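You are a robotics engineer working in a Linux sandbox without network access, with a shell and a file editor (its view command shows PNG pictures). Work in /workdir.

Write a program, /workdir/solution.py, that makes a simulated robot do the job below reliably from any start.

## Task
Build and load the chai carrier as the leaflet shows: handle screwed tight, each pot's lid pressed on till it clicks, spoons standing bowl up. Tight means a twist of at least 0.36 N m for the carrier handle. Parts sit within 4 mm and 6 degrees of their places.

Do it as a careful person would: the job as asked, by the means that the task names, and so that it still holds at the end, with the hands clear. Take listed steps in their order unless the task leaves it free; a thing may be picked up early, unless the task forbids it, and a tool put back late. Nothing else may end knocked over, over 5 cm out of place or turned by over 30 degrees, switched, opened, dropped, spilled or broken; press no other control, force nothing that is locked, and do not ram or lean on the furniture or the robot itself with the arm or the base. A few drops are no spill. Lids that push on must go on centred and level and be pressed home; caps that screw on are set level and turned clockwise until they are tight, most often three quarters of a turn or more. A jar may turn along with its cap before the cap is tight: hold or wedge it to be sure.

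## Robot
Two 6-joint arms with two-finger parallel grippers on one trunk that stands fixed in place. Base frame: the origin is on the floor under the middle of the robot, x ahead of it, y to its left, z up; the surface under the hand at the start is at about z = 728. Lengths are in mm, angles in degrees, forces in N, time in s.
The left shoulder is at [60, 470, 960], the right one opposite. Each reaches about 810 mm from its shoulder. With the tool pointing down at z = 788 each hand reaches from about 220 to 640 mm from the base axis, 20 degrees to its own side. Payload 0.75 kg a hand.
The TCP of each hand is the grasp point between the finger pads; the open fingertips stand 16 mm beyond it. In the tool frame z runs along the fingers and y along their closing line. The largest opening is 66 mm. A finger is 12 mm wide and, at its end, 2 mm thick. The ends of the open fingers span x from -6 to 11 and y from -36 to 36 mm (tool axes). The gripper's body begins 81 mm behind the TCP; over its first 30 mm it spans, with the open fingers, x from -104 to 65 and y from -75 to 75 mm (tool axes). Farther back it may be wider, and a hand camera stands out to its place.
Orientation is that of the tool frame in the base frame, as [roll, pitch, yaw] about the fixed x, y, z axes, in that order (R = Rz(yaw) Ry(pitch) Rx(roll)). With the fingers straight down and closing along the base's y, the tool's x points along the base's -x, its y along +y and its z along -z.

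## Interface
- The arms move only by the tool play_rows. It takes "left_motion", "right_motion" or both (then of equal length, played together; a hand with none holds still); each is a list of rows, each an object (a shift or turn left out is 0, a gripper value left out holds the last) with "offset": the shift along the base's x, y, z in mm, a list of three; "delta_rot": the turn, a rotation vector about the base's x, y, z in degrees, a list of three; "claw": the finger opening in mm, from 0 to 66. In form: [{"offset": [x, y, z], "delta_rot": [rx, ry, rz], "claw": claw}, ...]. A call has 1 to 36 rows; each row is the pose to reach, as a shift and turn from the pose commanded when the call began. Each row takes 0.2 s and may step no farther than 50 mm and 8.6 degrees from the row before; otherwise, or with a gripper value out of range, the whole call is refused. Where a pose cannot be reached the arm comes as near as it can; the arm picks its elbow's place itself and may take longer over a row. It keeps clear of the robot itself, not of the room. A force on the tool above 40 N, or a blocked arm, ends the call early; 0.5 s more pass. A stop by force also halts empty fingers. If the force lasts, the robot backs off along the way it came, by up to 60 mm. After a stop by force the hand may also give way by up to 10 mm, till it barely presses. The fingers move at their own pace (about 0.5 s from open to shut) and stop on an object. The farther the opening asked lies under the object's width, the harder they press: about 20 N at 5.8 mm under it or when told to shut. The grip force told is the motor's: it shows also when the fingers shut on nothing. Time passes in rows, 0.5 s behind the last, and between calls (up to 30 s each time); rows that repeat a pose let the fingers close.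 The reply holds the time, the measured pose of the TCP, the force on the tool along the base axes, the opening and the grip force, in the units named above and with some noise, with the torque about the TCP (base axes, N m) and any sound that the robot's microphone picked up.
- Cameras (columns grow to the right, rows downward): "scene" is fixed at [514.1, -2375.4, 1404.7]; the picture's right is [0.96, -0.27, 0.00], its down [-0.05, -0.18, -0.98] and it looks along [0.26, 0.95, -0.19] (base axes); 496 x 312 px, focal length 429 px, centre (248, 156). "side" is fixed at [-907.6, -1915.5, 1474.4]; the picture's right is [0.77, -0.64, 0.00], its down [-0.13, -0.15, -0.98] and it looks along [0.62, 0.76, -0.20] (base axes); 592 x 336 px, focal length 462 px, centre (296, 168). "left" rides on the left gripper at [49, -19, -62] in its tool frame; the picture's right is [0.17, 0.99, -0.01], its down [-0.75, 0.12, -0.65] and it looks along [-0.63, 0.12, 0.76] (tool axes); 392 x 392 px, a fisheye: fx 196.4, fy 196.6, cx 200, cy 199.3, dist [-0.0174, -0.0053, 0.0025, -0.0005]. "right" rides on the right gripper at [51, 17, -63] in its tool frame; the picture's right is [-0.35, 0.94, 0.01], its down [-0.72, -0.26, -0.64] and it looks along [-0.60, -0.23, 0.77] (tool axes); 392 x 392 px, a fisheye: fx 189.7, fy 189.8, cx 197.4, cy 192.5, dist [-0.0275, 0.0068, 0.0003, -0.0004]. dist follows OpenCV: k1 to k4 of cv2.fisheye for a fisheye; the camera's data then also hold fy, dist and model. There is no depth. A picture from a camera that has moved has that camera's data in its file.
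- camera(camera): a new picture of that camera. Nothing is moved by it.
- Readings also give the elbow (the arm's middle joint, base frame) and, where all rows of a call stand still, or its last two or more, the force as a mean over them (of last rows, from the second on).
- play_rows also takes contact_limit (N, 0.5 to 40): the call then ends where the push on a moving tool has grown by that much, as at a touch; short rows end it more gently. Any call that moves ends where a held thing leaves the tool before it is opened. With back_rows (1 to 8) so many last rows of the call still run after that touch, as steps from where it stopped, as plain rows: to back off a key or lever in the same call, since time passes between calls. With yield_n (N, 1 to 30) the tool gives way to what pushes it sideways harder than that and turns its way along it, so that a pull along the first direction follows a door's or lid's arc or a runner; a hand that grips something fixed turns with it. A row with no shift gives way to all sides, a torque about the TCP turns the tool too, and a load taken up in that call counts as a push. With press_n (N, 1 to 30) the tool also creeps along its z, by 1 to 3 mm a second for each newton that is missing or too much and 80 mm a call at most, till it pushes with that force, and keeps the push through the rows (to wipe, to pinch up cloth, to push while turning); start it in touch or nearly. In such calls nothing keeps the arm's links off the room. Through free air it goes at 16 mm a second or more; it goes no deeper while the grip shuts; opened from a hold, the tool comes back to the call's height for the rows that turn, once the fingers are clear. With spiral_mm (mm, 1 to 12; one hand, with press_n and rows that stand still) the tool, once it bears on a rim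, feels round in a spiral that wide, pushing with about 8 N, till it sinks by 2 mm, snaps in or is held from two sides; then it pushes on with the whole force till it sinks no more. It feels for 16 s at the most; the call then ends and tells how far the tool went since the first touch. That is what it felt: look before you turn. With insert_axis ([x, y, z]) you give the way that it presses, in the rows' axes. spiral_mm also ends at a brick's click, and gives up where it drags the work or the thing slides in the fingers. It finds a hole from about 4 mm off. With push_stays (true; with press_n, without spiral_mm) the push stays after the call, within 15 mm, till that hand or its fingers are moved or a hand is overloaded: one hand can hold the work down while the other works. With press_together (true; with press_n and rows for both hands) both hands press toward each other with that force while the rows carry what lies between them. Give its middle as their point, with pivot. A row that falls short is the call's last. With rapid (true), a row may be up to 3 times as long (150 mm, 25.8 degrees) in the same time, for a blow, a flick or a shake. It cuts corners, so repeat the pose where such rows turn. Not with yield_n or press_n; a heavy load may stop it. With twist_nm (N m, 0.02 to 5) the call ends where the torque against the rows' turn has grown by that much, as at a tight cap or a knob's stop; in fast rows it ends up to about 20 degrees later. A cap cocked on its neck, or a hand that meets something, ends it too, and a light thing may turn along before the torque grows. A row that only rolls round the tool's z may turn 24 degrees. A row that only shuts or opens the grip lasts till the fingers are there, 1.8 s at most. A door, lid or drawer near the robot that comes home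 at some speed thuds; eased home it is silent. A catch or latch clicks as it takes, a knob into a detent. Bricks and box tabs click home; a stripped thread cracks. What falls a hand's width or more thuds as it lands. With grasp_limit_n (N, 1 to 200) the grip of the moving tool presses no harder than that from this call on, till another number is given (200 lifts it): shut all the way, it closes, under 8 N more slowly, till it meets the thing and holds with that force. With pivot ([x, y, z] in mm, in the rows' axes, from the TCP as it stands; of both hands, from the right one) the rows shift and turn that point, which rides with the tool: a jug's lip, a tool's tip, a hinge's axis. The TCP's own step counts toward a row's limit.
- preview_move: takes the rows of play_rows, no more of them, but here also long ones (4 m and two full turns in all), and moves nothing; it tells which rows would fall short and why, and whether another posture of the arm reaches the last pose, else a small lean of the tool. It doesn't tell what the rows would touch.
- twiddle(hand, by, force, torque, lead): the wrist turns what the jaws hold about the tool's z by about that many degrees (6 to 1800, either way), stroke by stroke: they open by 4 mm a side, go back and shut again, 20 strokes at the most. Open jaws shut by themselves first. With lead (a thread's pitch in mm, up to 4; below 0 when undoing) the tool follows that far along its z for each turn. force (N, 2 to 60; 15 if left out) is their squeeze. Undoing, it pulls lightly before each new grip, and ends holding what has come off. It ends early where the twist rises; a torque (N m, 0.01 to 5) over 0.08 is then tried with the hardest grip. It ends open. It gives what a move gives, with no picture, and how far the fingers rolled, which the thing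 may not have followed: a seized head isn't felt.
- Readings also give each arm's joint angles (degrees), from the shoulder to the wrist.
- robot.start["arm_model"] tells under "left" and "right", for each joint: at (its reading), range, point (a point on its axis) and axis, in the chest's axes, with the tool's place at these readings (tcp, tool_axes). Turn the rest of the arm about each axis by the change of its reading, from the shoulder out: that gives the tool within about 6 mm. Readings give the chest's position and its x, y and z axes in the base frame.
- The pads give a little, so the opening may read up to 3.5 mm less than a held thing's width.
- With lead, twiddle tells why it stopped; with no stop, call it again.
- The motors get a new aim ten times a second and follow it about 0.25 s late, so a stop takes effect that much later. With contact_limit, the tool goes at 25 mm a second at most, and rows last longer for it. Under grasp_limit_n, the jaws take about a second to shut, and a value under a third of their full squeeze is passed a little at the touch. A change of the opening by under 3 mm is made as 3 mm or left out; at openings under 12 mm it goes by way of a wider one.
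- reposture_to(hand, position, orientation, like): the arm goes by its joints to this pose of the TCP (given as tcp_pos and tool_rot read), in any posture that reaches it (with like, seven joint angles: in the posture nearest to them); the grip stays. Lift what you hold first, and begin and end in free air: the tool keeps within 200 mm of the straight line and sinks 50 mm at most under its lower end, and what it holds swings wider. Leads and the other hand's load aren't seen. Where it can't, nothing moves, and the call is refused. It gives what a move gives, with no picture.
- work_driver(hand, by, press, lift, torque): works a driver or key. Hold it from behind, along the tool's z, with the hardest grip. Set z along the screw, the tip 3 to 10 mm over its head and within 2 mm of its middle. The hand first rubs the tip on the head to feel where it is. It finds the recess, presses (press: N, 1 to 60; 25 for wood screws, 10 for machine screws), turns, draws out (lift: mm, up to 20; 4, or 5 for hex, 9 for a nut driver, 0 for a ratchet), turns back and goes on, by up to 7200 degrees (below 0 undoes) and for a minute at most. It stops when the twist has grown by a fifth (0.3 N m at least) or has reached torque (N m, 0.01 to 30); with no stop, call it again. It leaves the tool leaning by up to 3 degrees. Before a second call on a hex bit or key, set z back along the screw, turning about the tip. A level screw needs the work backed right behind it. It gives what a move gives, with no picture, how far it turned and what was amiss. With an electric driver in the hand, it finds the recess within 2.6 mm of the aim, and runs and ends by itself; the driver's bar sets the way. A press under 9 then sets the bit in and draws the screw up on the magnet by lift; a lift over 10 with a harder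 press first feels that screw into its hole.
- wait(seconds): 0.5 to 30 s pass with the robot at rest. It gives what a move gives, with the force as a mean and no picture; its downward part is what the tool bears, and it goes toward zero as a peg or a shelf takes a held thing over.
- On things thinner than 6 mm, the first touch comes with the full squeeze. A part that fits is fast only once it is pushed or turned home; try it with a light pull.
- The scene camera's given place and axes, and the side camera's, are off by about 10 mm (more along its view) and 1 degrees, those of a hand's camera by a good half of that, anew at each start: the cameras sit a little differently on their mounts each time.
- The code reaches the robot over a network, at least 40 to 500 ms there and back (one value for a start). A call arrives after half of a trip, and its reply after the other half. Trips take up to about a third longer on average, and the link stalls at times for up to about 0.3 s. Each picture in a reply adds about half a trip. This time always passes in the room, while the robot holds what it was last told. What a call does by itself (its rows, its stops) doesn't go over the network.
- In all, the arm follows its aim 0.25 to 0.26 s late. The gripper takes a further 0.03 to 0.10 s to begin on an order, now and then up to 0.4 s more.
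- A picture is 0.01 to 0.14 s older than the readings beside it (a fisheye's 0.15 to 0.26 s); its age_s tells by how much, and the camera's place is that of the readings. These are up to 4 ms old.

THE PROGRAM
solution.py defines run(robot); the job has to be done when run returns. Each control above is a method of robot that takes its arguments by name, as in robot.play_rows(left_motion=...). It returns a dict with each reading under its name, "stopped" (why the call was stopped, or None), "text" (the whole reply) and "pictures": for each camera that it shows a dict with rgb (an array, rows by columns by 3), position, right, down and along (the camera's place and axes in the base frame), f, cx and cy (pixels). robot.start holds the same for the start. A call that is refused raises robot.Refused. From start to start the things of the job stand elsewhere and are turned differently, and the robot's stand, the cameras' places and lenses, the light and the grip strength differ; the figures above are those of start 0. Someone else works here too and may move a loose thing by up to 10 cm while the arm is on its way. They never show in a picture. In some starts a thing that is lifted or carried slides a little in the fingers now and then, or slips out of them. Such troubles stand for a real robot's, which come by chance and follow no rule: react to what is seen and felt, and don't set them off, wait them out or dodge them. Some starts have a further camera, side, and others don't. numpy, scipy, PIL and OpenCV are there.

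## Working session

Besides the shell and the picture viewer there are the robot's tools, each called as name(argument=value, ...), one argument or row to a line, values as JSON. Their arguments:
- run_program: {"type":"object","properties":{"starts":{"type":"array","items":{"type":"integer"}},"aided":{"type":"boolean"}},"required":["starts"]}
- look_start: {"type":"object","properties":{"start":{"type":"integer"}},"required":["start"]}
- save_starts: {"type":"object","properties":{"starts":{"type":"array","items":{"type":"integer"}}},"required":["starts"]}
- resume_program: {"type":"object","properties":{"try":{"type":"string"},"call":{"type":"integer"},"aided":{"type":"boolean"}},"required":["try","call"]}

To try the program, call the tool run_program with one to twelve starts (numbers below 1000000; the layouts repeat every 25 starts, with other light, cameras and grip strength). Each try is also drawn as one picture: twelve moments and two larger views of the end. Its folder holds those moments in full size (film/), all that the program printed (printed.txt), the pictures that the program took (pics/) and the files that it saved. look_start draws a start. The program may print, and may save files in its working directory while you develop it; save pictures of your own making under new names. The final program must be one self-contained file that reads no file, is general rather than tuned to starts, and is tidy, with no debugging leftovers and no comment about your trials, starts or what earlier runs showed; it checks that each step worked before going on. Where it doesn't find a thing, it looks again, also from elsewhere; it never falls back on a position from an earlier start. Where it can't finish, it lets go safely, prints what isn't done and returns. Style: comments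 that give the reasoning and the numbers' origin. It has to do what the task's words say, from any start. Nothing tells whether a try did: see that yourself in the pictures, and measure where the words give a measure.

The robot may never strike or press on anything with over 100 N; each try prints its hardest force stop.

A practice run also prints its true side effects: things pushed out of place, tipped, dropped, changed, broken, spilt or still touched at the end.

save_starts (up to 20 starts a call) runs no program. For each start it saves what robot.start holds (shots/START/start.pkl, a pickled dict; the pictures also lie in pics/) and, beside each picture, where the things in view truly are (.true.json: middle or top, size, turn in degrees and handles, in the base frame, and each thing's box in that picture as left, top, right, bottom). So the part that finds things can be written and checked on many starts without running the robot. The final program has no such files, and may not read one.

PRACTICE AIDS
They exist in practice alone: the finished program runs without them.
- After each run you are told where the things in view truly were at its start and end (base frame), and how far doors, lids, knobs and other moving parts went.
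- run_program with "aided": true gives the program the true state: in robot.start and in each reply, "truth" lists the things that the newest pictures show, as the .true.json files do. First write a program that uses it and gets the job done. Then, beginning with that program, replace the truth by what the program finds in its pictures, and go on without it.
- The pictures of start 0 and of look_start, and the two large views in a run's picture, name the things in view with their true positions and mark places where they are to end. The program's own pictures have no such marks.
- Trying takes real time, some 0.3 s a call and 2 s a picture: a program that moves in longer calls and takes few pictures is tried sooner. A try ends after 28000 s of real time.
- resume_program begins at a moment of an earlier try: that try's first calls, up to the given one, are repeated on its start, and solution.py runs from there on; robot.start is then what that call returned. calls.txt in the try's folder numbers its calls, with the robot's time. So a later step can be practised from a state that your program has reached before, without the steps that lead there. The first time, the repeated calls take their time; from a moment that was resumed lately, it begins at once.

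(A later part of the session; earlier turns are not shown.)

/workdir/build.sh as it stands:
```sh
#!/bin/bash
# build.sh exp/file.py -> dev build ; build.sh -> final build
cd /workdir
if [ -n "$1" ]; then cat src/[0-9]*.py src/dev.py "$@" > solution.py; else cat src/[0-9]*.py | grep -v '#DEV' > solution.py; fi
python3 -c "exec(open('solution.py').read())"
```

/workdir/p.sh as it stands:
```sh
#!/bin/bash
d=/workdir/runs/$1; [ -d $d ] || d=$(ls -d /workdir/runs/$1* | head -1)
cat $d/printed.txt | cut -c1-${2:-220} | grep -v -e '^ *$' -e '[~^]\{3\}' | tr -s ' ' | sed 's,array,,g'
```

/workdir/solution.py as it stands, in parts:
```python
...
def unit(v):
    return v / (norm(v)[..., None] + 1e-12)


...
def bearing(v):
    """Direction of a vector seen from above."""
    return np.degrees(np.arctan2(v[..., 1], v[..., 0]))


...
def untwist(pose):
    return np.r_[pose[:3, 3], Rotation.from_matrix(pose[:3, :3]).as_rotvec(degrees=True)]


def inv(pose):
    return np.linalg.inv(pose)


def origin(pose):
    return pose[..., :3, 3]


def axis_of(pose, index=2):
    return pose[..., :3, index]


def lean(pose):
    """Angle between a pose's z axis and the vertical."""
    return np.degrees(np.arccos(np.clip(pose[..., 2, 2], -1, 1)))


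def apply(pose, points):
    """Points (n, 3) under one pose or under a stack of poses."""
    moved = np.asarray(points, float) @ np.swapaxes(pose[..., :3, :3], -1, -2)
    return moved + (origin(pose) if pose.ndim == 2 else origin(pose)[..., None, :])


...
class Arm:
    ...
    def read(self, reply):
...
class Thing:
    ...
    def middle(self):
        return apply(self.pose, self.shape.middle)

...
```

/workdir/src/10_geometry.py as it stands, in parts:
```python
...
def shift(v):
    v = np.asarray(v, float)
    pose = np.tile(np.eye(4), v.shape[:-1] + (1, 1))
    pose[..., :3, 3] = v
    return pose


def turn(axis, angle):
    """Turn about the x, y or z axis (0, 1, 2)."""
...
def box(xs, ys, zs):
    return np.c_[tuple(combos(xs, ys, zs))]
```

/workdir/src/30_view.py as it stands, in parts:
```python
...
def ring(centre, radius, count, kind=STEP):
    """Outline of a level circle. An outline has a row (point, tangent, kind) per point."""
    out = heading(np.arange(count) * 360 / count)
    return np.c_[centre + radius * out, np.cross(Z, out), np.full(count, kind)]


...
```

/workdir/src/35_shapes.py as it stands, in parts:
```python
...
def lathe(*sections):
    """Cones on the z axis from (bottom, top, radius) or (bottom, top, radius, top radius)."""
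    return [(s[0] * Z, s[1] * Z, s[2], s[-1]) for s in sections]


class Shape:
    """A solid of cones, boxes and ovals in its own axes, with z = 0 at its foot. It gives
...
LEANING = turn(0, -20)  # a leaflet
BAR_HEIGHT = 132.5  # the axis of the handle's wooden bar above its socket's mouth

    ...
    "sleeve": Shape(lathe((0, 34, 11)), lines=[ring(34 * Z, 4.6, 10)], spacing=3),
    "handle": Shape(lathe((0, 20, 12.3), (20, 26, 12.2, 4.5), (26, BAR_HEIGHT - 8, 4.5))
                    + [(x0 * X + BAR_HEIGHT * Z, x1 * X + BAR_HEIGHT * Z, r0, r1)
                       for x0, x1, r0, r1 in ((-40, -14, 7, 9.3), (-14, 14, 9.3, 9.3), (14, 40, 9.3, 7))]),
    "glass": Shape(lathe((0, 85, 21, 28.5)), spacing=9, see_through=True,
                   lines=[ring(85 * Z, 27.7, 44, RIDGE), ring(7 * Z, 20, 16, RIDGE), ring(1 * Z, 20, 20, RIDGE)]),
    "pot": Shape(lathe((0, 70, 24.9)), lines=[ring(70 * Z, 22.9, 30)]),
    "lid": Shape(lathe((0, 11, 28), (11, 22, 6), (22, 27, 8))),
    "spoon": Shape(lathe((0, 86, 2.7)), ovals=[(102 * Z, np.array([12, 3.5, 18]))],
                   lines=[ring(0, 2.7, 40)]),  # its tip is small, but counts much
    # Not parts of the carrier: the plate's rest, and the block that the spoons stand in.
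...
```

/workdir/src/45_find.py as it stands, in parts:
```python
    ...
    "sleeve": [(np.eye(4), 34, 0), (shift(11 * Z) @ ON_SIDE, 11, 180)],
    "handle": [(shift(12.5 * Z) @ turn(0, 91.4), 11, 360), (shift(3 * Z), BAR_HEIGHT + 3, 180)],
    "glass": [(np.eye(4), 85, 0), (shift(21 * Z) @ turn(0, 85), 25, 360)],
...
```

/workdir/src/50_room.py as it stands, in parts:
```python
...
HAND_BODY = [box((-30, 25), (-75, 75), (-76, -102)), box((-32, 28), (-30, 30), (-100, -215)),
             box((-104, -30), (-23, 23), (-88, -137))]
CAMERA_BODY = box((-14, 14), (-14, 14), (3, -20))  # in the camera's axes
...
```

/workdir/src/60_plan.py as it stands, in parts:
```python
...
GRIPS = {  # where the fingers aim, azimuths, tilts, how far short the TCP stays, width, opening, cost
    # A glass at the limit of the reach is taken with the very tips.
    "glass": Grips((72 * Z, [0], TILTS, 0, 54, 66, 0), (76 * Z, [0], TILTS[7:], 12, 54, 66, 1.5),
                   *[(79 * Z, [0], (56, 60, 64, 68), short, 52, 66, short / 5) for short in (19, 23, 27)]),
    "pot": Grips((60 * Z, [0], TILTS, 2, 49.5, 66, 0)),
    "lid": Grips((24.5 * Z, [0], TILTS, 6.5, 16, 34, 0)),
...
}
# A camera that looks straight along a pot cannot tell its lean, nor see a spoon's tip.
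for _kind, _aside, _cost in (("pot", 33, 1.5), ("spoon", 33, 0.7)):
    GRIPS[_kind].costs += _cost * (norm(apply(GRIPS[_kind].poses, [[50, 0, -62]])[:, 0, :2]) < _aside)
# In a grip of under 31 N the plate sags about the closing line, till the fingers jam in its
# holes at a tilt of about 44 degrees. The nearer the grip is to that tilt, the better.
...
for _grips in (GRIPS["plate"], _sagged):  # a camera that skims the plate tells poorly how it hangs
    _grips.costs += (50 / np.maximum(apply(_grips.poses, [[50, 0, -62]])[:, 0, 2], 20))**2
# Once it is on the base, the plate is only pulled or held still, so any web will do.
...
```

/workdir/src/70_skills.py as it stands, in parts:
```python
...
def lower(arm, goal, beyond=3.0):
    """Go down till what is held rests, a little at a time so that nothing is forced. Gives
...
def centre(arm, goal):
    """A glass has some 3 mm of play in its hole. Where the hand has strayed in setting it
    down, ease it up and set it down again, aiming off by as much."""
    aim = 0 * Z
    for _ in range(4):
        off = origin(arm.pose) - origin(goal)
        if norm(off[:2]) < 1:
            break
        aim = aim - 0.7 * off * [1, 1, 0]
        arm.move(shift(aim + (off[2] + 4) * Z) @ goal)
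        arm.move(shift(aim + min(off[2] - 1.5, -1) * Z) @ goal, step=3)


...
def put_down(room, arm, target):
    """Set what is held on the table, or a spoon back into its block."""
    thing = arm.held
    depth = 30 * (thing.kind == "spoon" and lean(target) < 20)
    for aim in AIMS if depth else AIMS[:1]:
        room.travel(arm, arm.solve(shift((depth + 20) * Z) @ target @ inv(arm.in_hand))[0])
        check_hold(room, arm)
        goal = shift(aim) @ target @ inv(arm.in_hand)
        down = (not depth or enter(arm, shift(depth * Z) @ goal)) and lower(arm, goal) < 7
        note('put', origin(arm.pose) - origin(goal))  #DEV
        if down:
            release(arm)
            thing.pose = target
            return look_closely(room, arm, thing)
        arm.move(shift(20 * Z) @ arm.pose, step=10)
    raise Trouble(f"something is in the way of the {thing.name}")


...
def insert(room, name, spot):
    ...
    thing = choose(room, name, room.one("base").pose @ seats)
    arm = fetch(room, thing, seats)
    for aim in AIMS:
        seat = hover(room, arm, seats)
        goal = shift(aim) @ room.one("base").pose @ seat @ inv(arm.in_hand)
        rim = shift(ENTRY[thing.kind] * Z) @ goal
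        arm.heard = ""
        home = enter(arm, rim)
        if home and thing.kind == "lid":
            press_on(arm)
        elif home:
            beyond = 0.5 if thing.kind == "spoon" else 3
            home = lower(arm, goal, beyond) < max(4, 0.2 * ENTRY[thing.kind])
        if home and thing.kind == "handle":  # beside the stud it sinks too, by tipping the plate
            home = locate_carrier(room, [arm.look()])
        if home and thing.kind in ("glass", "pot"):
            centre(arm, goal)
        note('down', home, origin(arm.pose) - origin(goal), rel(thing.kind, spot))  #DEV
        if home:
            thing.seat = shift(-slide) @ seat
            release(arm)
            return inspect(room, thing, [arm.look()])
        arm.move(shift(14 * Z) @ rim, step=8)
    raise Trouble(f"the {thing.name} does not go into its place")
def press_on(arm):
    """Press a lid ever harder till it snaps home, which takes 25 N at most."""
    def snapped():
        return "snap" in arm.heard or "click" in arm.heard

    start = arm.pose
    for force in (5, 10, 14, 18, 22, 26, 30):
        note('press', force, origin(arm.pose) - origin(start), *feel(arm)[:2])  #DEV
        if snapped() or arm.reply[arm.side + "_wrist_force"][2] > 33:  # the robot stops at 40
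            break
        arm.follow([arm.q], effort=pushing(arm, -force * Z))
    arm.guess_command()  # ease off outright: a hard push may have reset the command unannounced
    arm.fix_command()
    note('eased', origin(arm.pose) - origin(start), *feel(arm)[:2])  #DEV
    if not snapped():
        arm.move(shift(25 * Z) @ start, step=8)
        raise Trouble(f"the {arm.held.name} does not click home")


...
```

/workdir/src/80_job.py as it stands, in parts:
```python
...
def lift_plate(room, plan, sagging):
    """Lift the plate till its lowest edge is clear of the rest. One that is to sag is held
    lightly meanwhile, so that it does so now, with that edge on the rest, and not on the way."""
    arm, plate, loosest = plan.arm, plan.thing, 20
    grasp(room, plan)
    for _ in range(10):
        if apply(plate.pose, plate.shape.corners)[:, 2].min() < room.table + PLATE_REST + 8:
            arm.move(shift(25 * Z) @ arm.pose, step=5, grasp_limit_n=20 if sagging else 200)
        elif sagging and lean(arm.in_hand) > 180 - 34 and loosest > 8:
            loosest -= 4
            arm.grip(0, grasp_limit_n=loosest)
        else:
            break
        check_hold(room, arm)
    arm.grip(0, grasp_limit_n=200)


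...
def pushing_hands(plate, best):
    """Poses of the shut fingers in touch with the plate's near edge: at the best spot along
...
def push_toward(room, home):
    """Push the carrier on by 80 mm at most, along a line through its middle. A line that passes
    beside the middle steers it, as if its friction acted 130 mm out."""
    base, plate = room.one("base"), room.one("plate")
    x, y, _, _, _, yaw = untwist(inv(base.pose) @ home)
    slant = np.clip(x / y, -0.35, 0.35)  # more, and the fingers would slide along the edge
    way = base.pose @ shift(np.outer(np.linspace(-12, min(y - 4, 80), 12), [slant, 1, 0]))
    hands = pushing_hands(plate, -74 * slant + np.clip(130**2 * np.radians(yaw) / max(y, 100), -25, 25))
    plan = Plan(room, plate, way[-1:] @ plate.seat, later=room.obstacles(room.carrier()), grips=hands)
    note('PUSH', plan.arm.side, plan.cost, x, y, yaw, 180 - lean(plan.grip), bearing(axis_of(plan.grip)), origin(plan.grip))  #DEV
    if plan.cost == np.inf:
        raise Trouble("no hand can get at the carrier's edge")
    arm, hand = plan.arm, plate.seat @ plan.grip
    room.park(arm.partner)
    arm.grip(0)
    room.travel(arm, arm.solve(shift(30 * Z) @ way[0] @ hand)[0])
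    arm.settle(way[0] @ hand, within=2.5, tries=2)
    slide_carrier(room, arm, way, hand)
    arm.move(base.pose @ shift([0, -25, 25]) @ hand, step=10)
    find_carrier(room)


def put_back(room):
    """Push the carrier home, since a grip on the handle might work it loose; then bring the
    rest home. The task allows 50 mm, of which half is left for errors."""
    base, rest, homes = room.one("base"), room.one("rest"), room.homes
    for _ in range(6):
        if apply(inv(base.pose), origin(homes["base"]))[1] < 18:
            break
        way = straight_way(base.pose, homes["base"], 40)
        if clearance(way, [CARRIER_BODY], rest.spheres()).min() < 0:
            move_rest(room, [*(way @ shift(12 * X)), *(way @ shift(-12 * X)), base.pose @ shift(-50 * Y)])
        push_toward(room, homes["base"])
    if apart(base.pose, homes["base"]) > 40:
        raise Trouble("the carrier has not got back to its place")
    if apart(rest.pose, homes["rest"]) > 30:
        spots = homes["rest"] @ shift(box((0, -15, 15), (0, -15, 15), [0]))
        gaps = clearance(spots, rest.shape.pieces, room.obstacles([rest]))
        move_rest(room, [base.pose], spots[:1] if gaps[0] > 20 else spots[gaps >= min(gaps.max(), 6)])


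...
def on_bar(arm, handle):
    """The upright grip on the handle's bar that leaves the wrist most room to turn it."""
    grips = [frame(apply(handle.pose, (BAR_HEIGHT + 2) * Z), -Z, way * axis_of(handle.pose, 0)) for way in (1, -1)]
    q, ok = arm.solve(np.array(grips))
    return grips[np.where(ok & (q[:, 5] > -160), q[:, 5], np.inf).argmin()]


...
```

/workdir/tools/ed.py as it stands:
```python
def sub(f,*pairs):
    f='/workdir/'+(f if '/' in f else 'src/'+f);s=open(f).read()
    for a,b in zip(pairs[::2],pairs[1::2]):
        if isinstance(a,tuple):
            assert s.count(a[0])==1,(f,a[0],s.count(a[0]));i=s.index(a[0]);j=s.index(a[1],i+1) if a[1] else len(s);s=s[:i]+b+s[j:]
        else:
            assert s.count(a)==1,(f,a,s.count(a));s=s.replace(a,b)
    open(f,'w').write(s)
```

```bash
cd /workdir && cp -r src /tmp/src_046 && cd tools && cat > x.py <<'EOF'
from ed import *
sub('35_shapes.py',
 '"pot": Shape(lathe((0, 70, 24.9)), lines=[ring(70 * Z, 22.9, 30)]),','"pot": Shape(lathe((1, 69.3, 24.3)), lines=[ring(69.3 * Z, 22.3, 30)]),',
 'lathe((0, 20, 12.3), (20, 26, 12.2, 4.5), (26, BAR_HEIGHT - 8, 4.5))','lathe((0, 17.5, 12.9), (17.5, 25.5, 12.8, 5), (25.5, BAR_HEIGHT - 9, 5))',
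 '((-40, -14, 7, 9.3), (-14, 14, 9.3, 9.3), (14, 40, 9.3, 7))','((-39.6, 0, 8, 10.8), (0, 39.6, 10.8, 8))',
 'BAR_HEIGHT = 132.5','BAR_HEIGHT = 131.2',
 'lathe((0, 86, 2.7))','lathe((0, 86, 2.55))','ring(0, 2.7, 40)','ring(0, 2.55, 40)')
sub('45_find.py','(shift(12.5 * Z) @ turn(0, 91.4), 11, 360)','(shift(13 * Z) @ turn(0, 91), 11, 360)')
sub('50_room.py','box((-104, -30), (-23, 23), (-88, -137))','box((-115, -30), (-23, 23), (-88, -137))')
sub('70_skills.py',
 'for force in (5, 10, 14, 18, 22, 26, 30):','for force in range(6, 43, 4):  # the joints\' friction takes up part of it',
 'lower(arm, goal) < 7\n','lower(arm, goal) < (12 if thing.kind == "rest" else 7)\n',
 '''        if home and thing.kind == "lid":
            press_on(arm)
''','''        if home and thing.kind == "lid":
            press_on(arm)
''')
sub('80_job.py','(BAR_HEIGHT + 2) * Z','(BAR_HEIGHT + 3) * Z')
EOF
python3 x.py; cd ..; cat src/20_arm.py
```

```text
# --------------------------------------------------------------------------------------
# The arms.
# --------------------------------------------------------------------------------------
# Link sizes, read off robot.start["arm_model"]: the upper arm is cranked by 60 in 300.
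UPPER_ARM = np.array([60.0, 0.0, 300.0])
FOREARM, HAND = 300.0, 199.7
# The wrist reaches 606 from the shoulder; stopping short keeps the elbow clearly bent.
WRIST_REACH = 598.0
# The model's joint ranges, less a margin where the job can spare it. The wrist always stays
# bent one way, since it has to whirl round to pass through straight.
JOINT_LOW = np.array([-150.0, -60.0, 25.0, -168.0, 9.0, -168.0])
JOINT_HIGH = np.array([150.0, 70.0, 165.0, 168.0, 122.0, 168.0])
JOINT_STIFFNESS = np.array([95, 145, 230, 70, 110, 27])  # N m per radian, from pushes on the table
WIDE_OPEN = 66.0


class Trouble(Exception):
    """A step did not work out; the message says what was seen or felt."""


def forward(shoulder, q):
    """Tool pose for joint angles (..., 6)."""
    q = np.moveaxis(np.asarray(q), -1, 0)
    return (shoulder @ turn(2, q[0]) @ turn(1, q[1]) @ shift(UPPER_ARM) @ turn(1, q[2])
            @ shift(FOREARM * Z) @ turn(2, q[3]) @ turn(1, q[4]) @ turn(2, q[5])
            @ shift(HAND * Z))


def backward(shoulder, pose):
    """Joint angles for tool poses, elbow up, and the wrist's distance from the shoulder."""
    pose = inv(shoulder) @ pose
    wrist = origin(pose) - HAND * axis_of(pose)
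    far, upper = norm(wrist), norm(UPPER_ARM)
    crank = np.arctan2(UPPER_ARM[0], UPPER_ARM[2])
    bend = np.arccos(np.clip((far**2 - upper**2 - FOREARM**2) / (2 * upper * FOREARM), -1, 1))
    rise = np.arctan2(FOREARM * np.sin(bend), upper + FOREARM * np.cos(bend))
    q0 = bearing(wrist)
    q1 = np.degrees(np.arctan2(norm(wrist[..., :2]), wrist[..., 2]) - rise - crank)
    q2 = np.degrees(bend + crank)
    m = turn(1, -q1 - q2) @ turn(2, -q0) @ pose
    q5 = np.degrees(np.arctan2(m[..., 2, 1], -m[..., 2, 0]))
    return np.stack([q0, q1, q2, bearing(axis_of(m)), lean(m), q5], -1), far


def trails(q):
    """Reading minus command of each joint after it has moved down its scale (first row) or
    up it (second row). Measured in free air; the shoulder's share grows as it leans out."""
    out = np.sin(np.radians(q[1]))
    sag = np.array([0, 0.92 + out, 0.42, 0, 0, 0])
    friction = np.array([0.15, 0.92 + 0.52 * out, 0.38, 0.2, 0.26, 0.15])
    return np.array([sag + friction, sag - friction])


class Arm:
    """One arm: turns true poses into rows, and readings into true poses."""

    def __init__(self, robot, side):
        self.robot, self.side, self.partner = robot, side, None
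        self.sign = 1 if side == "left" else -1
        start = robot.start
        self.nominal = shift(np.add(start["arm_model"][side]["point"][1], start["chest position"]))
        # What calibration corrects: the shoulder's place, the joints' zeros, the camera.
        self.shoulder, self.zeros = self.nominal, np.zeros(6)
        self.heard = ""  # the sounds during this arm's moves
        self.read(start)
        self.told_mount = inv(self.reading) @ told_pose(start["pictures"][side])
        self.mount, self.mount_firmness = self.told_mount, None
        self.extra_trail = np.zeros((2, 6))
        self.guess_command()
        self.lens_radius = self.grey = None
        # The thing in the fingers, its pose and width there, and the pose it was taken from.
        self.held = self.in_hand = self.held_width = self.taken_from = None

    def read(self, reply):
        self.reply = reply
        self.heard += reply.get("heard") or ""
        self.reading = shift(reply[self.side + "_tcp_pos"])
        self.reading[:3, :3] = Rotation.from_euler(
            "xyz", reply[self.side + "_tool_rot"], degrees=True).as_matrix()
        self.width = reply[self.side + "_gripper_width"]
        # The told joint angles come in tenths of a degree, a millimetre at the hand.
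        self.q = backward(self.nominal, self.reading)[0]

    def true_pose(self, q):
        return forward(self.shoulder, q + self.zeros)

    @property
    def pose(self):
        return self.true_pose(self.q)

    def solve(self, pose):
        """Motor angles for true poses, and whether each is within reach."""
        q, far = backward(self.shoulder, pose)
        q = q - self.zeros
        return q, (far < WRIST_REACH) & np.all((q > JOINT_LOW) & (q < JOINT_HIGH), -1)

    def outward(self, point):
        return bearing(point - origin(self.shoulder))

    def play(self, commands, claw=None, **options):
        """Send commanded poses as rows. Tells why the robot stopped early, if it did."""
        poses = [self.command]
        for pose in commands:  # split what exceeds a row's 50 mm or 8.6 degrees
            last, step = poses[-1], untwist(inv(poses[-1]) @ pose)
            parts = int(max(norm(step[:3]) / 48, norm(step[3:]) / 8.2)) + 1
            poses += [between(last, pose, (i + 1) / parts) for i in range(parts)]
        for first in range(1, len(poses), 20):  # 20 rows turn less than half a turn
            chunk, rows = poses[first:first + 20], []
            for pose in chunk:
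                rows.append({"offset": (origin(pose) - origin(self.command)).tolist(),
                             "delta_rot": untwist(pose @ inv(self.command))[3:].tolist()})
                if claw is not None:
                    rows[-1]["claw"] = float(np.clip(claw, 0, WIDE_OPEN))
            self.read(self.robot.play_rows(**{self.side + "_motion": rows}, **options))
            self.command = chunk[-1]
            short = [text for key, text in self.reply.items() if "out of reach" in key]
            for arm in (self, self.partner) if self.reply["stopped"] or short else ():
                arm.guess_command()
            if self.held and self.width < 0.55 * self.held_width:
                raise Trouble(f"the {self.let_go().name} has slipped out of the fingers")
            if self.reply["stopped"] or short:
                return self.reply["stopped"] or short[0]
        return None

    def let_go(self):
        """Count the held thing as standing on its own from now on."""
        thing, self.held = self.held, None
        thing.pose = self.pose @ self.in_hand
        return thing

    def guess_command(self):
        """Rows count from the commanded pose, which is not told. At the start and after a
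        stop of either arm it lies about where the arm stands, less its sag."""
        self.command = forward(self.nominal, self.q - trails(self.q).mean(0))
        self.command_known = False
        self.sense = np.zeros(6)  # the way each joint moved last
        self.effort = 0.0

    def fix_command(self):
        """In free air: make the commanded pose known again by naming it outright."""
        if self.command_known:
            return
        angles = Rotation.from_matrix(self.command[:3, :3]).as_euler("xyz", degrees=True)
        try:
            self.read(self.robot.reposture_to(
                hand=self.side, position=origin(self.command).tolist(), orientation=angles.tolist(),
                like=list(self.reply[self.side + "_joint angles"])))
        except self.robot.Refused:
            return
        self.command_known = not self.reply["stopped"]

    def aim(self):
        return backward(self.nominal, self.command)[0]

    def follow(self, path, effort=0.0, **options):
        """Go along motor angles, each joint aimed ahead by what it is going to trail, and
        by `effort` more. A joint that need not move keeps its aim; nor is it turned back
        through its whole friction for a trifle."""
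        at, aim, aims = self.q.copy(), self.aim() - self.effort, []
        for q in path:
            moves = np.abs(q - at + 0.03 * self.sense) > 0.07
            self.sense[moves] = np.sign(q - at)[moves]
            at[moves] = q[moves]
            aim = np.where(moves, at - np.choose(self.sense > 0, trails(q) + self.extra_trail), aim)
            aims.append(aim + effort)
        self.effort = effort
        # One more row at the end: the arm follows a quarter of a second late.
        return self.play(forward(self.nominal, aims + aims[-1:]), **options)

    def straight(self, goal, start=None, step=25.0):
        """Motor angles along a straight line to a pose, or None where that leaves the reach."""
        path = [self.q if start is None else start]
        begin = self.true_pose(path[0])
        way = untwist(inv(begin) @ goal)
        count = int(max(norm(way[:3]) / step, norm(way[3:]) / min(step / 2, 6))) + 1
        for i in range(count):
            q, ok = self.solve(begin @ twist(way * (i + 1) / count))
            if not ok or np.abs(q - path[-1]).max() > 30:
                return None
            path.append(q)
        return path[1:]

    def move(self, goal, step=25.0, **options):
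        """Straight to a pose, `step` mm to a row."""
        path = self.straight(goal, step=step)
        if path is None:
            raise Trouble(f"the {self.side} arm cannot reach {origin(goal).round()}")
        return self.follow(path, **options)

    def settle(self, goal, within=0.7, tries=5):
        """In free air: repeat a move till the readings say that the hand is there. The
        motors' aims come in steps, so each try lands anew within about 0.6 mm."""
        wanted = self.solve(goal)[0]
        for _ in range(tries):
            miss, asked = origin(self.pose) - origin(goal), wanted - self.q
            if norm(miss[:2]) < within and abs(miss[2]) < within + 1:
                break
            self.move(goal, step=12.0)
            # Friction differs from place to place: allow for most of what was missed here.
            learnt = 0.5 * np.clip(self.q - wanted, -0.4, 0.4) * np.array([asked < -0.1, asked > 0.1])
            self.extra_trail = np.clip(self.extra_trail + learnt, -0.7, 0.7)

    def grip(self, opening, **options):
        self.play([self.command] * 2, claw=opening, **options)
        return self.width

    def strength(self):
        """How hard the empty fingers can squeeze."""
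        opening = self.width
        self.grip(0, grasp_limit_n=200)
        force = self.reply[self.side + "_grip_force"]
        self.grip(opening)
        return force

    def look(self):
        return View(self, self.robot.camera(camera=self.side)["pictures"][self.side])
```

```bash
cd /workdir && ./p.sh 046_start154 200 | grep -n -i -E "lid|press|eased|enter" | tail -60
```

```text
22:[122/46] enter 1.0 [-0.6 -0.3 -7.5] [-16. -15.9 3.6]
27:[130/47] enter 1.0 [ 0.6 -0.4 -5. ] [-0.7 -0.6 5.1]
76:[254/72] enter 1.0 [ 1.2 -0.2 -5.5] [-12.3 -8.8 3.1]
116:[472/79] enter 1.0 [-0.7 -0.5 -6.7] [2.1 1.8 3.5]
129:[502/83] enter 1.0 [-0.1 1.3 -7. ] [0.4 1.8 4.4]
142:[528/87] enter 1.0 [-1.5 -1.3 -8.3] [ 3. -3.1 3.7]
155:[555/91] enter 1.0 [-0.4 -0.9 -6.8] [ 1.7 -1.5 3.5]
168:[584/95] enter 1.0 [-1.9 -0.9 -6.9] [ 2. -1.7 3.1]
181:[606/99] enter 1.0 [ 0.4 0.1 -7.4] [ 2.1 -2.2 3.1]
202:[647/107] enter 1.0 [-0.4 -0.1 -6.9] [-0.1 -0.7 3.9]
215:[676/111] enter 1.0 [ 2.4 -0.1 -4.6] [-2.2 0.4 5.9]
220:[684/112] PLAN white lid right True 2.81 42.05 42.0 [-2.5 -0.4 31. ] [ 414.4 -136.6 788.4]
221:[690/113] seen white lid 1.45 [ 1.3 0. 0.1 0. -0. -0. ]
224:[695/114] hold white lid 0.81 79 [ 0.5 0.1 0.2 0. -0. -0. ] 14.9
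225:[698/115] hold white lid 0.82 78 [ 0.2 -0.1 -0.5 0. 0. -0. ] 14.9
228:[703/115] enter 1.2 [-0.6 -0.1 -6.4] [ 0.4 -1. 4.9]
229:[703/115] press 5 [0. 0. 0.] [ 0.4 -1. 4.9] [-7. 19. 22.]
230:[704/115] press 10 [ 0.4 0.2 -0.6] [ 4.9 0.5 11.3] [ 2. 33. 22.]
232:[705/115] press 14 [ 0.2 0.5 -1.8] [ 8.4 0.5 19.9] [ 0. 40. 23.]
233:[706/115] eased [ 0.1 0.7 -1.7] [-2.5 -3. 1. ] [ 3. -21. -12.]
236:[709/116] INSPECT white lid 1.59 1.64 1.0 [-0.6 -0.3 0. ] 0.74 [(([128.1, 37.3]), 66.0, 0)]
238:[709/116] PLAN green lid right True 0.6 0.02 0.0 [ 2.3 0.9 31. ] [ 335. -140.5 788.6]
239:[713/117] seen green lid 1.53 [-0.3 -0.8 -0.2 -0. 0. -0. ]
242:[720/118] hold green lid 0.81 68 [-0.9 -0.1 -1.1 0. -0. -0. ] 14.9
243:[723/119] hold green lid 0.68 70 [-0. 0.1 0.4 -0. 0. 0. ] 14.9
246:[727/119] enter 1.2 [-0.1 -0.2 -6.7] [-0.1 2.3 4.8]
247:[727/119] press 5 [0. 0. 0.] [-0.1 2.3 4.8] [-31. 13. 3.]
248:[728/119] press 10 [-0.2 -0.4 -1.1] [ 0.8 0.9 11.5] [-34. 10. 11.]
250:[729/119] press 14 [-0.2 -0.5 -2.3] [ 1.3 0.4 16.6] [-11. 10. -3.]
251:[730/119] eased [-0.2 -0.4 -2.3] [1.9 2.2 0.4] [-15. 12. 2.]
254:[733/120] INSPECT green lid 1.54 1.73 0.98 [-0.2 -0.5 -1.8] 2.46 [(([129. , -41.8]), 66.0, 0)]
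264:[751/123] enter None [-0.9 0.1 -9.1] [4.5 4.9 4.1]
278:[770/127] enter None [ 0.4 -0.1 -6.2] [0.5 1.7 4.9]
```

```bash
cd /workdir/tools && cat > x.py <<'EOF'
from ed import *
sub('70_skills.py','if home and thing.kind in ("glass", "pot"):','if home and thing.kind in ("glass", "pot", "lid"):',
 '"""A glass has some 3 mm of play in its hole. Where the hand has strayed in setting it\n    down, ease','"""A glass or pot has up to 3 mm of play in its hole. Where the hand has strayed in setting\n    it down, ease')
sub('60_plan.py','''# In a grip of under 31 N''','''# Nor can it see the plate ahead if the handle's foot points far off its line of sight.
GRIPS["handle"].costs += 2.5 * (unit(apply(inv(GRIPS["handle"].poses), [-25 * Z])[:, 0] - CAMERA_AT) @ [-0.62, 0, 0.78] < 0.64)
# In a grip of under 31 N''',
 '''# A camera that looks straight along a pot''','''CAMERA_AT = [50, 0, -62]  # in the tool's axes, about the same for both hands
# A camera that looks straight along a pot''',
 'apply(GRIPS[_kind].poses, [[50, 0, -62]])','apply(GRIPS[_kind].poses, [CAMERA_AT])',
 'apply(_grips.poses, [[50, 0, -62]])','apply(_grips.poses, [CAMERA_AT])')
sub('80_job.py',
 '''    """Push the carrier on by 80 mm at most, along a line through its middle. A line that passes
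''','''    """Push the carrier on by 50 mm at most, along a line through its middle. A line that passes
''',
 '''    slant = np.clip(x / y, -0.35, 0.35)  # more, and the fingers would slide along the edge
    way = base.pose @ shift(np.outer(np.linspace(-12, min(y - 4, 80), 12), [slant, 1, 0]))
    hands = pushing_hands(plate, -74 * slant + np.clip(130**2 * np.radians(yaw) / max(y, 100), -25, 25))
''','''    slant = np.clip(x / max(y, 25), -0.35, 0.35)  # more, and the fingers would slide along the edge
    way = base.pose @ shift(np.outer(np.linspace(-12, np.clip(y - 4, 25, 50), 9), [slant, 1, 0]))
    hands = pushing_hands(plate, -74 * slant + np.clip(130**2 * np.radians(yaw) / max(y, 80), -70, 70))
''',
 '''    for _ in range(6):
        if apply(inv(base.pose), origin(homes["base"]))[1] < 18:
            break
''','''    for _ in range(10):
        _, y, _, _, _, yaw = untwist(inv(base.pose) @ homes["base"])
        if y < (18 if abs(yaw) < 15 else -5):  # one that is askew may go a little beyond
            break
''')
EOF
python3 x.py; cd ..; ./build.sh exp/full.py; cat > /tmp/e.py <<'EOF'
exec(open('/workdir/solution.py').read())
g=GRIPS['handle']
c=unit(apply(inv(g.poses), [-25 * Z])[:, 0] - CAMERA_AT) @ [-0.62, 0, 0.78]
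import collections
for p,cc,k in zip(g.poses,c,g.costs):
    print(apply(p,[2.5,0,10]).round(), round(180-lean(p)), round(bearing(axis_of(p))), 'camz', round(apply(p,CAMERA_AT)[2]), round(np.degrees(np.arccos(cc))), round(k,1))
EOF
python3 /tmp/e.py | awk '{printf "%s; ", $0} NR%4==0{print ""}' | tr -s ' ' | head -70
```

```text
[ 0. 0. 62.] 35 90 camz 94 40 0.7; [ 0. 0. 62.] 35 90 camz 148 6 0.7; [ 0. 0. 62.] 42 90 camz 84 43 0.9; [ 0. 0. 62.] 42 90 camz 147 5 0.9; 
[ 0. 0. 62.] 49 90 camz 73 47 1.2; [ 0. 0. 62.] 49 90 camz 145 6 1.2; [ 0. 0. 62.] 56 90 camz 63 50 1.5; [ 0. 0. 62.] 56 90 camz 142 8 1.5; 
[ 0. 0. 62.] 63 90 camz 52 54 4.3; [ 0. 0. 62.] 63 90 camz 137 11 1.8; [ 0. 0. 62.] 70 90 camz 42 57 4.7; [ 0. 0. 62.] 70 90 camz 131 14 2.2; 
[ 0. 0. 62.] 77 90 camz 32 61 5.1; [ 0. 0. 62.] 77 90 camz 124 17 2.6; [ 0. 0. 62.] 84 90 camz 22 64 5.5; [ 0. 0. 62.] 84 90 camz 117 21 3.0; 
[ 0. 0. 62.] 91 90 camz 13 68 6.0; [ 0. 0. 62.] 91 90 camz 108 24 3.5; [ 0. 0. 62.] 98 90 camz 5 71 6.5; [ 0. 0. 62.] 98 90 camz 99 28 4.0; 
[ 0. 0. 62.] 105 90 camz -3 75 7.1; [ 0. 0. 62.] 105 90 camz 89 31 4.6; [ 0. 0. 62.] 112 90 camz -9 79 7.7; [ 0. 0. 62.] 112 90 camz 79 35 5.2; 
[ 0. 0. 62.] 119 90 camz -14 82 8.4; [ 0. 0. 62.] 119 90 camz 69 38 5.9; [ 0. 0. 62.] 126 90 camz -19 86 9.1; [ 0. 0. 62.] 126 90 camz 58 42 6.6; 
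[ 0. 0. 74.] 35 90 camz 106 42 0.5; [ 0. 0. 74.] 35 90 camz 160 6 0.5; [ 0. 0. 74.] 42 90 camz 96 46 0.7; [ 0. 0. 74.] 42 90 camz 159 5 0.7; 
[ 0. 0. 74.] 49 90 camz 85 50 1.0; [ 0. 0. 74.] 49 90 camz 157 6 1.0; [ 0. 0. 74.] 56 90 camz 75 54 3.8; [ 0. 0. 74.] 56 90 camz 154 9 1.3; 
[ 0. 0. 74.] 63 90 camz 64 58 4.1; [ 0. 0. 74.] 63 90 camz 149 12 1.6; [ 0. 0. 74.] 70 90 camz 54 62 4.5; [ 0. 0. 74.] 70 90 camz 143 15 2.0; 
[ 0. 0. 74.] 77 90 camz 44 66 4.9; [ 0. 0. 74.] 77 90 camz 136 19 2.4; [ 0. 0. 74.] 84 90 camz 34 70 5.3; [ 0. 0. 74.] 84 90 camz 129 23 2.8; 
[ 0. 0. 74.] 91 90 camz 25 75 5.8; [ 0. 0. 74.] 91 90 camz 120 26 3.3; [ 0. 0. 74.] 98 90 camz 17 79 6.3; [ 0. 0. 74.] 98 90 camz 111 30 3.8; 
[ 0. 0. 74.] 105 90 camz 9 85 6.9; [ 0. 0. 74.] 105 90 camz 101 34 4.4; [ 0. 0. 74.] 112 90 camz 3 90 7.5; [ 0. 0. 74.] 112 90 camz 91 38 5.0; 
[ 0. 0. 74.] 119 90 camz -2 97 8.2; [ 0. 0. 74.] 119 90 camz 81 42 5.7; [ 0. 0. 74.] 126 90 camz -7 105 8.9; [ 0. 0. 74.] 126 90 camz 70 46 6.4; 
[ 0. 0. 86.] 35 90 camz 118 44 0.6; [ 0. 0. 86.] 35 90 camz 172 6 0.6; [ 0. 0. 86.] 42 90 camz 108 48 0.8; [ 0. 0. 86.] 42 90 camz 171 5 0.8; 
[ 0. 0. 86.] 49 90 camz 97 53 3.6; [ 0. 0. 86.] 49 90 camz 169 6 1.1; [ 0. 0. 86.] 56 90 camz 87 57 3.9; [ 0. 0. 86.] 56 90 camz 166 9 1.4; 
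[ 0. 0. 86.] 63 90 camz 76 61 4.2; [ 0. 0. 86.] 63 90 camz 161 13 1.7; [ 0. 0. 86.] 70 90 camz 66 66 4.6; [ 0. 0. 86.] 70 90 camz 155 16 2.1; 
[ 0. 0. 86.] 77 90 camz 56 71 5.0; [ 0. 0. 86.] 77 90 camz 148 20 2.5; [ 0. 0. 86.] 84 90 camz 46 75 5.4; [ 0. 0. 86.] 84 90 camz 141 24 2.9; 
[ 0. 0. 86.] 91 90 camz 37 81 5.9; [ 0. 0. 86.] 91 90 camz 132 28 3.4; [ 0. 0. 86.] 98 90 camz 29 86 6.4; [ 0. 0. 86.] 98 90 camz 123 32 3.9; 
[ 0. 0. 86.] 105 90 camz 21 93 7.0; [ 0. 0. 86.] 105 90 camz 113 36 4.5; [ 0. 0. 86.] 112 90 camz 15 100 7.6; [ 0. 0. 86.] 112 90 camz 103 40 5.1; 
[ 0. 0. 86.] 119 90 camz 10 108 8.3; [ 0. 0. 86.] 119 90 camz 93 45 5.8; [ 0. 0. 86.] 126 90 camz 5 119 9.0; [ 0. 0. 86.] 126 90 camz 82 49 6.5; 
[-0. -1. 71.] 42 70 camz 93 45 1.5; [-0. -1. 71.] 42 70 camz 156 5 1.5; [-0. -1. 71.] 56 70 camz 72 53 4.6; [-0. -1. 71.] 56 70 camz 150 8 2.1; 
[-0. -1. 71.] 70 70 camz 51 60 5.3; [-0. -1. 71.] 70 70 camz 140 15 2.8; [-1. -1. 70.] 84 70 camz 30 68 6.1; [-1. -1. 70.] 84 70 camz 125 22 3.6; 
[-1. -1. 70.] 98 70 camz 13 76 7.1; [-1. -1. 70.] 98 70 camz 107 29 4.6; [-0. -1. 69.] 112 70 camz -2 85 8.3; [-0. -1. 69.] 112 70 camz 87 36 5.8; 
[-0. -1. 69.] 126 70 camz -12 97 9.7; [-0. -1. 69.] 126 70 camz 65 44 7.2; [ 0. -1. 71.] 42 110 camz 93 45 1.5; [ 0. -1. 71.] 42 110 camz 156 5 1.5; 
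[ 0. -1. 71.] 56 110 camz 72 53 4.6; [ 0. -1. 71.] 56 110 camz 150 8 2.1; [ 0. -1. 71.] 70 110 camz 51 60 5.3; [ 0. -1. 71.] 70 110 camz 140 15 2.8; 
[ 1. -1. 70.] 84 110 camz 30 68 6.1; [ 1. -1. 70.] 84 110 camz 125 22 3.6; [ 1. -1. 70.] 98 110 camz 13 76 7.1; [ 1. -1. 70.] 98 110 camz 107 29 4.6; 
[ 0. -1. 69.] 112 110 camz -2 85 8.3; [ 0. -1. 69.] 112 110 camz 87 36 5.8; [ 0. -1. 69.] 126 110 camz -12 97 9.7; [ 0. -1. 69.] 126 110 camz 65 44 7.2; 
[-1. -1. 93.] 56 60 camz 94 58 5.0; [-1. -1. 93.] 56 60 camz 172 9 2.5; [-1. -1. 93.] 63 60 camz 83 63 5.3; [-1. -1. 93.] 63 60 camz 168 13 2.8; 
[-1. -1. 93.] 70 60 camz 73 67 5.7; [-1. -1. 93.] 70 60 camz 162 16 3.2; [-1. -1. 92.] 77 60 camz 62 72 6.1; [-1. -1. 92.] 77 60 camz 155 20 3.6; 
[-1. -1. 92.] 84 60 camz 52 77 6.5; [-1. -1. 92.] 84 60 camz 147 24 4.0; [-1. -1. 92.] 91 60 camz 43 83 7.0; [-1. -1. 92.] 91 60 camz 138 28 4.5; 
[-1. -1. 92.] 98 60 camz 35 89 7.5; [-1. -1. 92.] 98 60 camz 129 33 5.0; [-0. -1. 93.] 56 68 camz 94 58 5.0; [-0. -1. 93.] 56 68 camz 172 9 2.5; 
[-1. -1. 93.] 63 68 camz 83 63 5.3; [-1. -1. 93.] 63 68 camz 168 13 2.8; [-1. -1. 93.] 70 68 camz 73 67 5.7; [-1. -1. 93.] 70 68 camz 162 16 3.2; 
[-1. -1. 92.] 77 68 camz 62 72 6.1; [-1. -1. 92.] 77 68 camz 155 20 3.6; [-1. -1. 92.] 84 68 camz 52 77 6.5; [-1. -1. 92.] 84 68 camz 147 24 4.0; 
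[-1. -1. 92.] 91 68 camz 43 83 7.0; [-1. -1. 92.] 91 68 camz 138 28 4.5; [-1. -1. 92.] 98 68 camz 35 89 7.5; [-1. -1. 92.] 98 68 camz 129 33 5.0; 
[ 0. -1. 93.] 56 112 camz 94 58 5.0; [ 0. -1. 93.] 56 112 camz 172 9 2.5; [ 1. -1. 93.] 63 112 camz 83 63 5.3; [ 1. -1. 93.] 63 112 camz 168 13 2.8; 
[ 1. -1. 93.] 70 112 camz 73 67 5.7; [ 1. -1. 93.] 70 112 camz 162 16 3.2; [ 1. -1. 92.] 77 112 camz 62 72 6.1; [ 1. -1. 92.] 77 112 camz 155 20 3.6; 
[ 1. -1. 92.] 84 112 camz 52 77 6.5; [ 1. -1. 92.] 84 112 camz 147 24 4.0; [ 1. -1. 92.] 91 112 camz 43 83 7.0; [ 1. -1. 92.] 91 112 camz 138 28 4.5; 
[ 1. -1. 92.] 98 112 camz 35 89 7.5; [ 1. -1. 92.] 98 112 camz 129 33 5.0; [ 1. -1. 93.] 56 120 camz 94 58 5.0; [ 1. -1. 93.] 56 120 camz 172 9 2.5; 
[ 1. -1. 93.] 63 120 camz 83 63 5.3; [ 1. -1. 93.] 63 120 camz 168 13 2.8; [ 1. -1. 93.] 70 120 camz 73 67 5.7; [ 1. -1. 93.] 70 120 camz 162 16 3.2; 
[ 1. -1. 92.] 77 120 camz 62 72 6.1; [ 1. -1. 92.] 77 120 camz 155 20 3.6; [ 1. -1. 92.] 84 120 camz 52 77 6.5; [ 1. -1. 92.] 84 120 camz 147 24 4.0; 
[ 1. -1. 92.] 91 120 camz 43 83 7.0; [ 1. -1. 92.] 91 120 camz 138 28 4.5; [ 1. -1. 92.] 98 120 camz 35 89 7.5; [ 1. -1. 92.] 98 120 camz 129 33 5.0; 
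[ 0. 0. 105.] 76 90 camz 76 76 5.8; [ 0. 0. 105.] 76 90 camz 169 21 3.3; [ 0. 0. 105.] 90 90 camz 57 87 6.7; [ 0. 0. 105.] 90 90 camz 152 30 4.2; 
[ 0. 0. 105.] 104 90 camz 41 101 7.8; [ 0. 0. 105.] 104 90 camz 134 39 5.3; [ 0. 0. 105.] 118 90 camz 29 119 9.1; [ 0. 0. 105.] 118 90 camz 113 48 6.6; 
[ 0. 0. 125.] 0 0 camz 197 27 0.0; [ 0. 0. 125.] 0 0 camz 197 27 0.0; [ 1. 0. 125.] 7 0 camz 191 31 0.0; [ 1. 0. 125.] 7 0 camz 202 22 0.0; 
[ 1. 0. 125.] 14 0 camz 184 36 0.1; [ 1. 0. 125.] 14 0 camz 207 18 0.1; [ 2. 0. 126.] 21 0 camz 176 41 0.2; [ 2. 0. 126.] 21 0 camz 210 13 0.2; 
[ 21. 1. 131.] 90 48 camz 131 67 6.7; [ 21. 1. 131.] 90 48 camz 131 62 6.7; [ 21. 1. 131.] 90 55 camz 131 67 6.7; [ 21. 1. 131.] 90 55 camz 131 61 6.7; 
[ 20. 1. 131.] 90 62 camz 131 67 6.7; [ 20. 1. 131.] 90 62 camz 131 61 6.7; [ 20. 1. 131.] 90 69 camz 131 67 6.7; [ 20. 1. 131.] 90 69 camz 131 60 6.7; 
[ 20. 1. 131.] 90 76 camz 131 66 6.7; [ 20. 1. 131.] 90 76 camz 131 59 6.7; [ 20. 1. 131.] 90 83 camz 131 66 6.7; [ 20. 1. 131.] 90 83 camz 131 59 6.7; 
[ 20. 1. 131.] 90 90 camz 131 65 6.7; [ 20. 1. 131.] 90 90 camz 131 58 6.7; [ 20. 1. 131.] 90 97 camz 131 65 6.7; [ 20. 1. 131.] 90 97 camz 131 58 6.7; 
[ 20. 1. 131.] 90 104 camz 131 64 6.7; [ 20. 1. 131.] 90 104 camz 131 57 6.7; [ 20. 1. 131.] 90 111 camz 131 64 6.7; [ 20. 1. 131.] 90 111 camz 131 57 6.7; 
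[ 20. 1. 131.] 90 118 camz 131 63 6.7; [ 20. 1. 131.] 90 118 camz 131 57 6.7; [ 19. 1. 131.] 90 125 camz 131 62 6.7; [ 19. 1. 131.] 90 125 camz 131 56 6.7; 
[ 19. 1. 131.] 90 132 camz 131 62 6.7; [ 19. 1. 131.] 90 132 camz 131 56 6.7; [-19. 1. 131.] 90 48 camz 131 56 6.7; [-19. 1. 131.] 90 48 camz 131 62 6.7; 
[-19. 1. 131.] 90 55 camz 131 56 6.7; [-19. 1. 131.] 90 55 camz 131 62 6.7; [-20. 1. 131.] 90 62 camz 131 57 6.7; [-20. 1. 131.] 90 62 camz 131 63 6.7; 
[-20. 1. 131.] 90 69 camz 131 57 6.7; [-20. 1. 131.] 90 69 camz 131 64 6.7; [-20. 1. 131.] 90 76 camz 131 57 6.7; [-20. 1. 131.] 90 76 camz 131 64 6.7; 
[-20. 1. 131.] 90 83 camz 131 58 6.7; [-20. 1. 131.] 90 83 camz 131 65 6.7; [-20. 1. 131.] 90 90 camz 131 58 6.7; [-20. 1. 131.] 90 90 camz 131 65 6.7; 
[-20. 1. 131.] 90 97 camz 131 59 6.7; [-20. 1. 131.] 90 97 camz 131 66 6.7; [-20. 1. 131.] 90 104 camz 131 59 6.7; [-20. 1. 131.] 90 104 camz 131 66 6.7; 
[-20. 1. 131.] 90 111 camz 131 60 6.7; [-20. 1. 131.] 90 111 camz 131 67 6.7; [-20. 1. 131.] 90 118 camz 131 61 6.7; [-20. 1. 131.] 90 118 camz 131 67 6.7; 
[-21. 1. 131.] 90 125 camz 131 61 6.7; [-21. 1. 131.] 90 125 camz 131 67 6.7; [-21. 1. 131.] 90 132 camz 131 62 6.7; [-21. 1. 131.] 90 132 camz 131 67 6.7; 
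```

```bash
cd /workdir/tools && cat > x.py <<'EOF'
from ed import *
sub('60_plan.py','''# Nor can it see the plate ahead if the handle's foot points far off its line of sight.
GRIPS["handle"].costs += 2.5 * (unit(apply(inv(GRIPS["handle"].poses), [-25 * Z])[:, 0] - CAMERA_AT) @ [-0.62, 0, 0.78] < 0.64)
''','''# Nor does it see the plate under the handle's foot if that lies over 70 degrees off its axis.
_sight = unit(apply(inv(GRIPS["handle"].poses), [-25 * Z])[:, 0] - CAMERA_AT)
GRIPS["handle"].costs += 2.5 * (_sight @ CAMERA_AXIS < np.cos(np.radians(70)))
''','CAMERA_AT = [50, 0, -62]  # in','CAMERA_AT, CAMERA_AXIS = [50, 0, -62], [-0.62, 0, 0.78]  # in')
EOF
python3 x.py; cd ..; ./build.sh exp/full.py; cd tools; cat top.py | head -40; export GRIP=33; time python3 mock.py 0 '[63]' 2>&1 | tail -20 | cut -c1-200
```

```text
__name__='x';exec(open('/workdir/tools/mock.py').read())
def top(room,extra=(),k=.55):
    im=np.full((int(700*k),int(1200*k),3),255,np.uint8);P=lambda p:np.int32(np.c_[(550-p[:,1])*k,(850-p[:,0])*k])
    g=box(range(150,850,10),range(-650,550,10),[0]);
    for u in P(g[((g[:,:2]@room.ground[:,:2].T+room.ground[:,2])<0).all(1)]): cv2.circle(im,tuple(u),0,(150,200,150))
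    for t in list(room.things)+list(extra):
        for pc in t.shape.pieces: cv2.polylines(im,[cv2.convexHull(P(apply(t.pose,pc)))],True,(255,0,0) if t.kind=='rest' else (0,0,255) if t.kind=='glass' else (0,0,0))
    return im
if len(sys.argv)>1:
    ims=[]
    for n in sys.argv[1].split(','):
        room=load(f'/tmp/fail{n}.pkl');im=top(room);cv2.putText(im,n,(5,20),0,.7,(0,0,0),2);ims.append(im)
    save('a',grid(ims,2))
63 cpu24 sim172 hal123/35:inf hal123/35:inf hal123/35:inf gap24 [the handle scr: no hand can get at the handle @insert>fetch>pick>grasp>grasp>get_ready] [the handle scr: no hand can get at the handle 
real	0m24.383s
user	0m28.245s
sys	0m0.336s
```

```bash
cd /workdir/tools && python3 top.py 63; cat mock.py | head -90
```

```text
exec(open('/workdir/tools/off.py').read())
LOG=[];W={'w':0,'turn':0}
def note(*a): LOG.append(a)
def play(self,commands,claw=None,**o):
    self.command=commands[-1];q=self.aim()
    if len(commands)==1: W['turn']+=q[5]-self.q[5];self.q=self.q.copy();self.q[5]=q[5]
    if claw is not None: self.width=W['w'] if claw==0 else min(claw,66)
    self.reply=dict(self.reply);self.reply[self.side+'_torque']=[0,0,.7*(W['turn']>1480)];W['rows']+=len(commands);W['calls']+=1
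def follow(self,path,effort=0.,**o):
    self.q=np.array(path[-1]);self.command=forward(self.nominal,self.q);self.heard+='click';W['rows']+=len(path)+1;W['calls']+=1
    self.reply=dict(self.reply);self.reply[self.side+'_elbow']=origin(self.shoulder@turn(2,self.q[0])@turn(1,self.q[1])@shift(UPPER_ARM))
class V0: index=0
Arm.play=play;Arm.follow=follow;Arm.look=lambda s:V0();Arm.fix_command=lambda s:None
def refit(t,*a,**k): t=copy.copy(t);t.merit=2;t.in_view=1;return t
def check_hold(room,arm): arm.held.pose=arm.pose@arm.in_hand;return V0()
def locate_carrier(*a): return True
def inspect(room,t,v): t.pose=room.one('base').pose@t.seat;W['w']=17
def search(name,*a,**k): return [Thing('rest',W['rest'])]
def find_bar(room,arm,h): stand_handle(room,h,46,heading(np.random.uniform(0,180)))
def find_carrier(room,arm=None):
    if not look_round(room,room.one('base').middle,(0,),arm): print('NO VIEW')
def press_on(arm): pass
def take_stock(room,*a): room.things.append(Thing('rest',W['rest']))
_grasp=grasp
def grasp(room,plan): W['w']=plan.width;_grasp(room,plan);W['w']=17 if plan.thing.seat is not None else plan.width
import os
Arm.strength=lambda s:float(os.environ.get('GRIP',33))
_lift=lift_plate
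def lift_plate(room,plan,sagging):
    _lift(room,plan,sagging)
    if sagging: plan.arm.move(shift(50*Z)@plan.arm.pose);plan.arm.in_hand=inv(plan.end_grip)
if os.environ.get('N'): STEPS[:]=STEPS[:int(os.environ['N'])]
ALL=[*range(25),27,28,30,55,38,63,64,40,68,46]
def load_room(s):
    d=surveys()[s%25];room=rd(d,'room')
    c=lambda s:np.array([t for t in truth(s) if t['name']=='carrier base'][0]['centre']);dv=(c(s)-c(s%25))*[1,1,0]
    for t in room.things: t.pose=shift(dv)@t.pose
    room.fixtures=[f+np.r_[dv,0] for f in room.fixtures];room.centre=room.centre+dv
    room.failed=[];room.homes={};room.wanted=dict(STOCK);room.floor=room.table;room.fixtures.append(DECK)
    for t in room.things: t.shape=SHAPES[t.kind];t.seat=None
    for a in room.arms: a.partner=room.arms[a is room.arms[0]];a.heard='';a.robot=types.SimpleNamespace(Refused=KeyError);a.extra_trail=np.zeros((2,6));a.effort=0
    if not room.all('sleeve'): room.things.append(Thing('sleeve',shift([668.4,-359.4,room.table])))
    room.ground=ConvexHull(np.vstack([apply(t.pose,t.shape.corners)[:,:2] for t in room.things if t.name in STOCK])).equations
    W.update(rest=shift(-19*Z)@room.one('plate').pose,turn=0,rows=0,calls=0)
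    if d.endswith('t21'): W['rest']=W['rest']@turn(2,18)
    return room
if __name__=='__main__':
  sel=eval(sys.argv[2]) if len(sys.argv)>2 else ALL
  for s in sel[int(sys.argv[1])::2]:
    room=load_room(s);d=f'start{s}';t0=time.time();LOG.clear();out=''
    class R: Refused=KeyError
    for what,step,*args in STEPS:
        for tries in range(3):
            try: step(room,*args);room.failed=[];break
            except Trouble as e:
                if not out: dump(f'/tmp/fail{d.split("start")[1]}.pkl',room)
                out+=f'[{what[:14]}: {e} @'+'>'.join(f.name for f in traceback.extract_tb(e.__traceback__)[2:])+'] '
                room.failed += [arm.pose for arm in room.arms if not room.is_parked(arm)];clear_hands(room)
        else: out+='FAIL';break
    P=[l for l in LOG if l[0]=='PLAN']
    print(d.split('start')[1],f"cpu{time.time()-t0:.0f} sim{W['rows']*.2+W['calls']*.8:.0f}",*[f"{l[1].split()[-1][:2]}{l[2][0]}{l[5]:.0f}/{l[6]:.0f}{'' if l[3] else '>'}:{l[4]:.1f}" for l in P if not l[3] or l[4]>4 or (l[1]=='plate' and len(STEPS)<3)],*[l[7].round() for l in P if l[1]=='plate' and len(STEPS)<3],*[f'gap{l[1]:.0f}' for l in LOG if l[0]=='tow gap'],*[f'push{l[1][0]}{l[2]:.1f}' for l in LOG if l[0]=='PUSH'],out,flush=True)
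```

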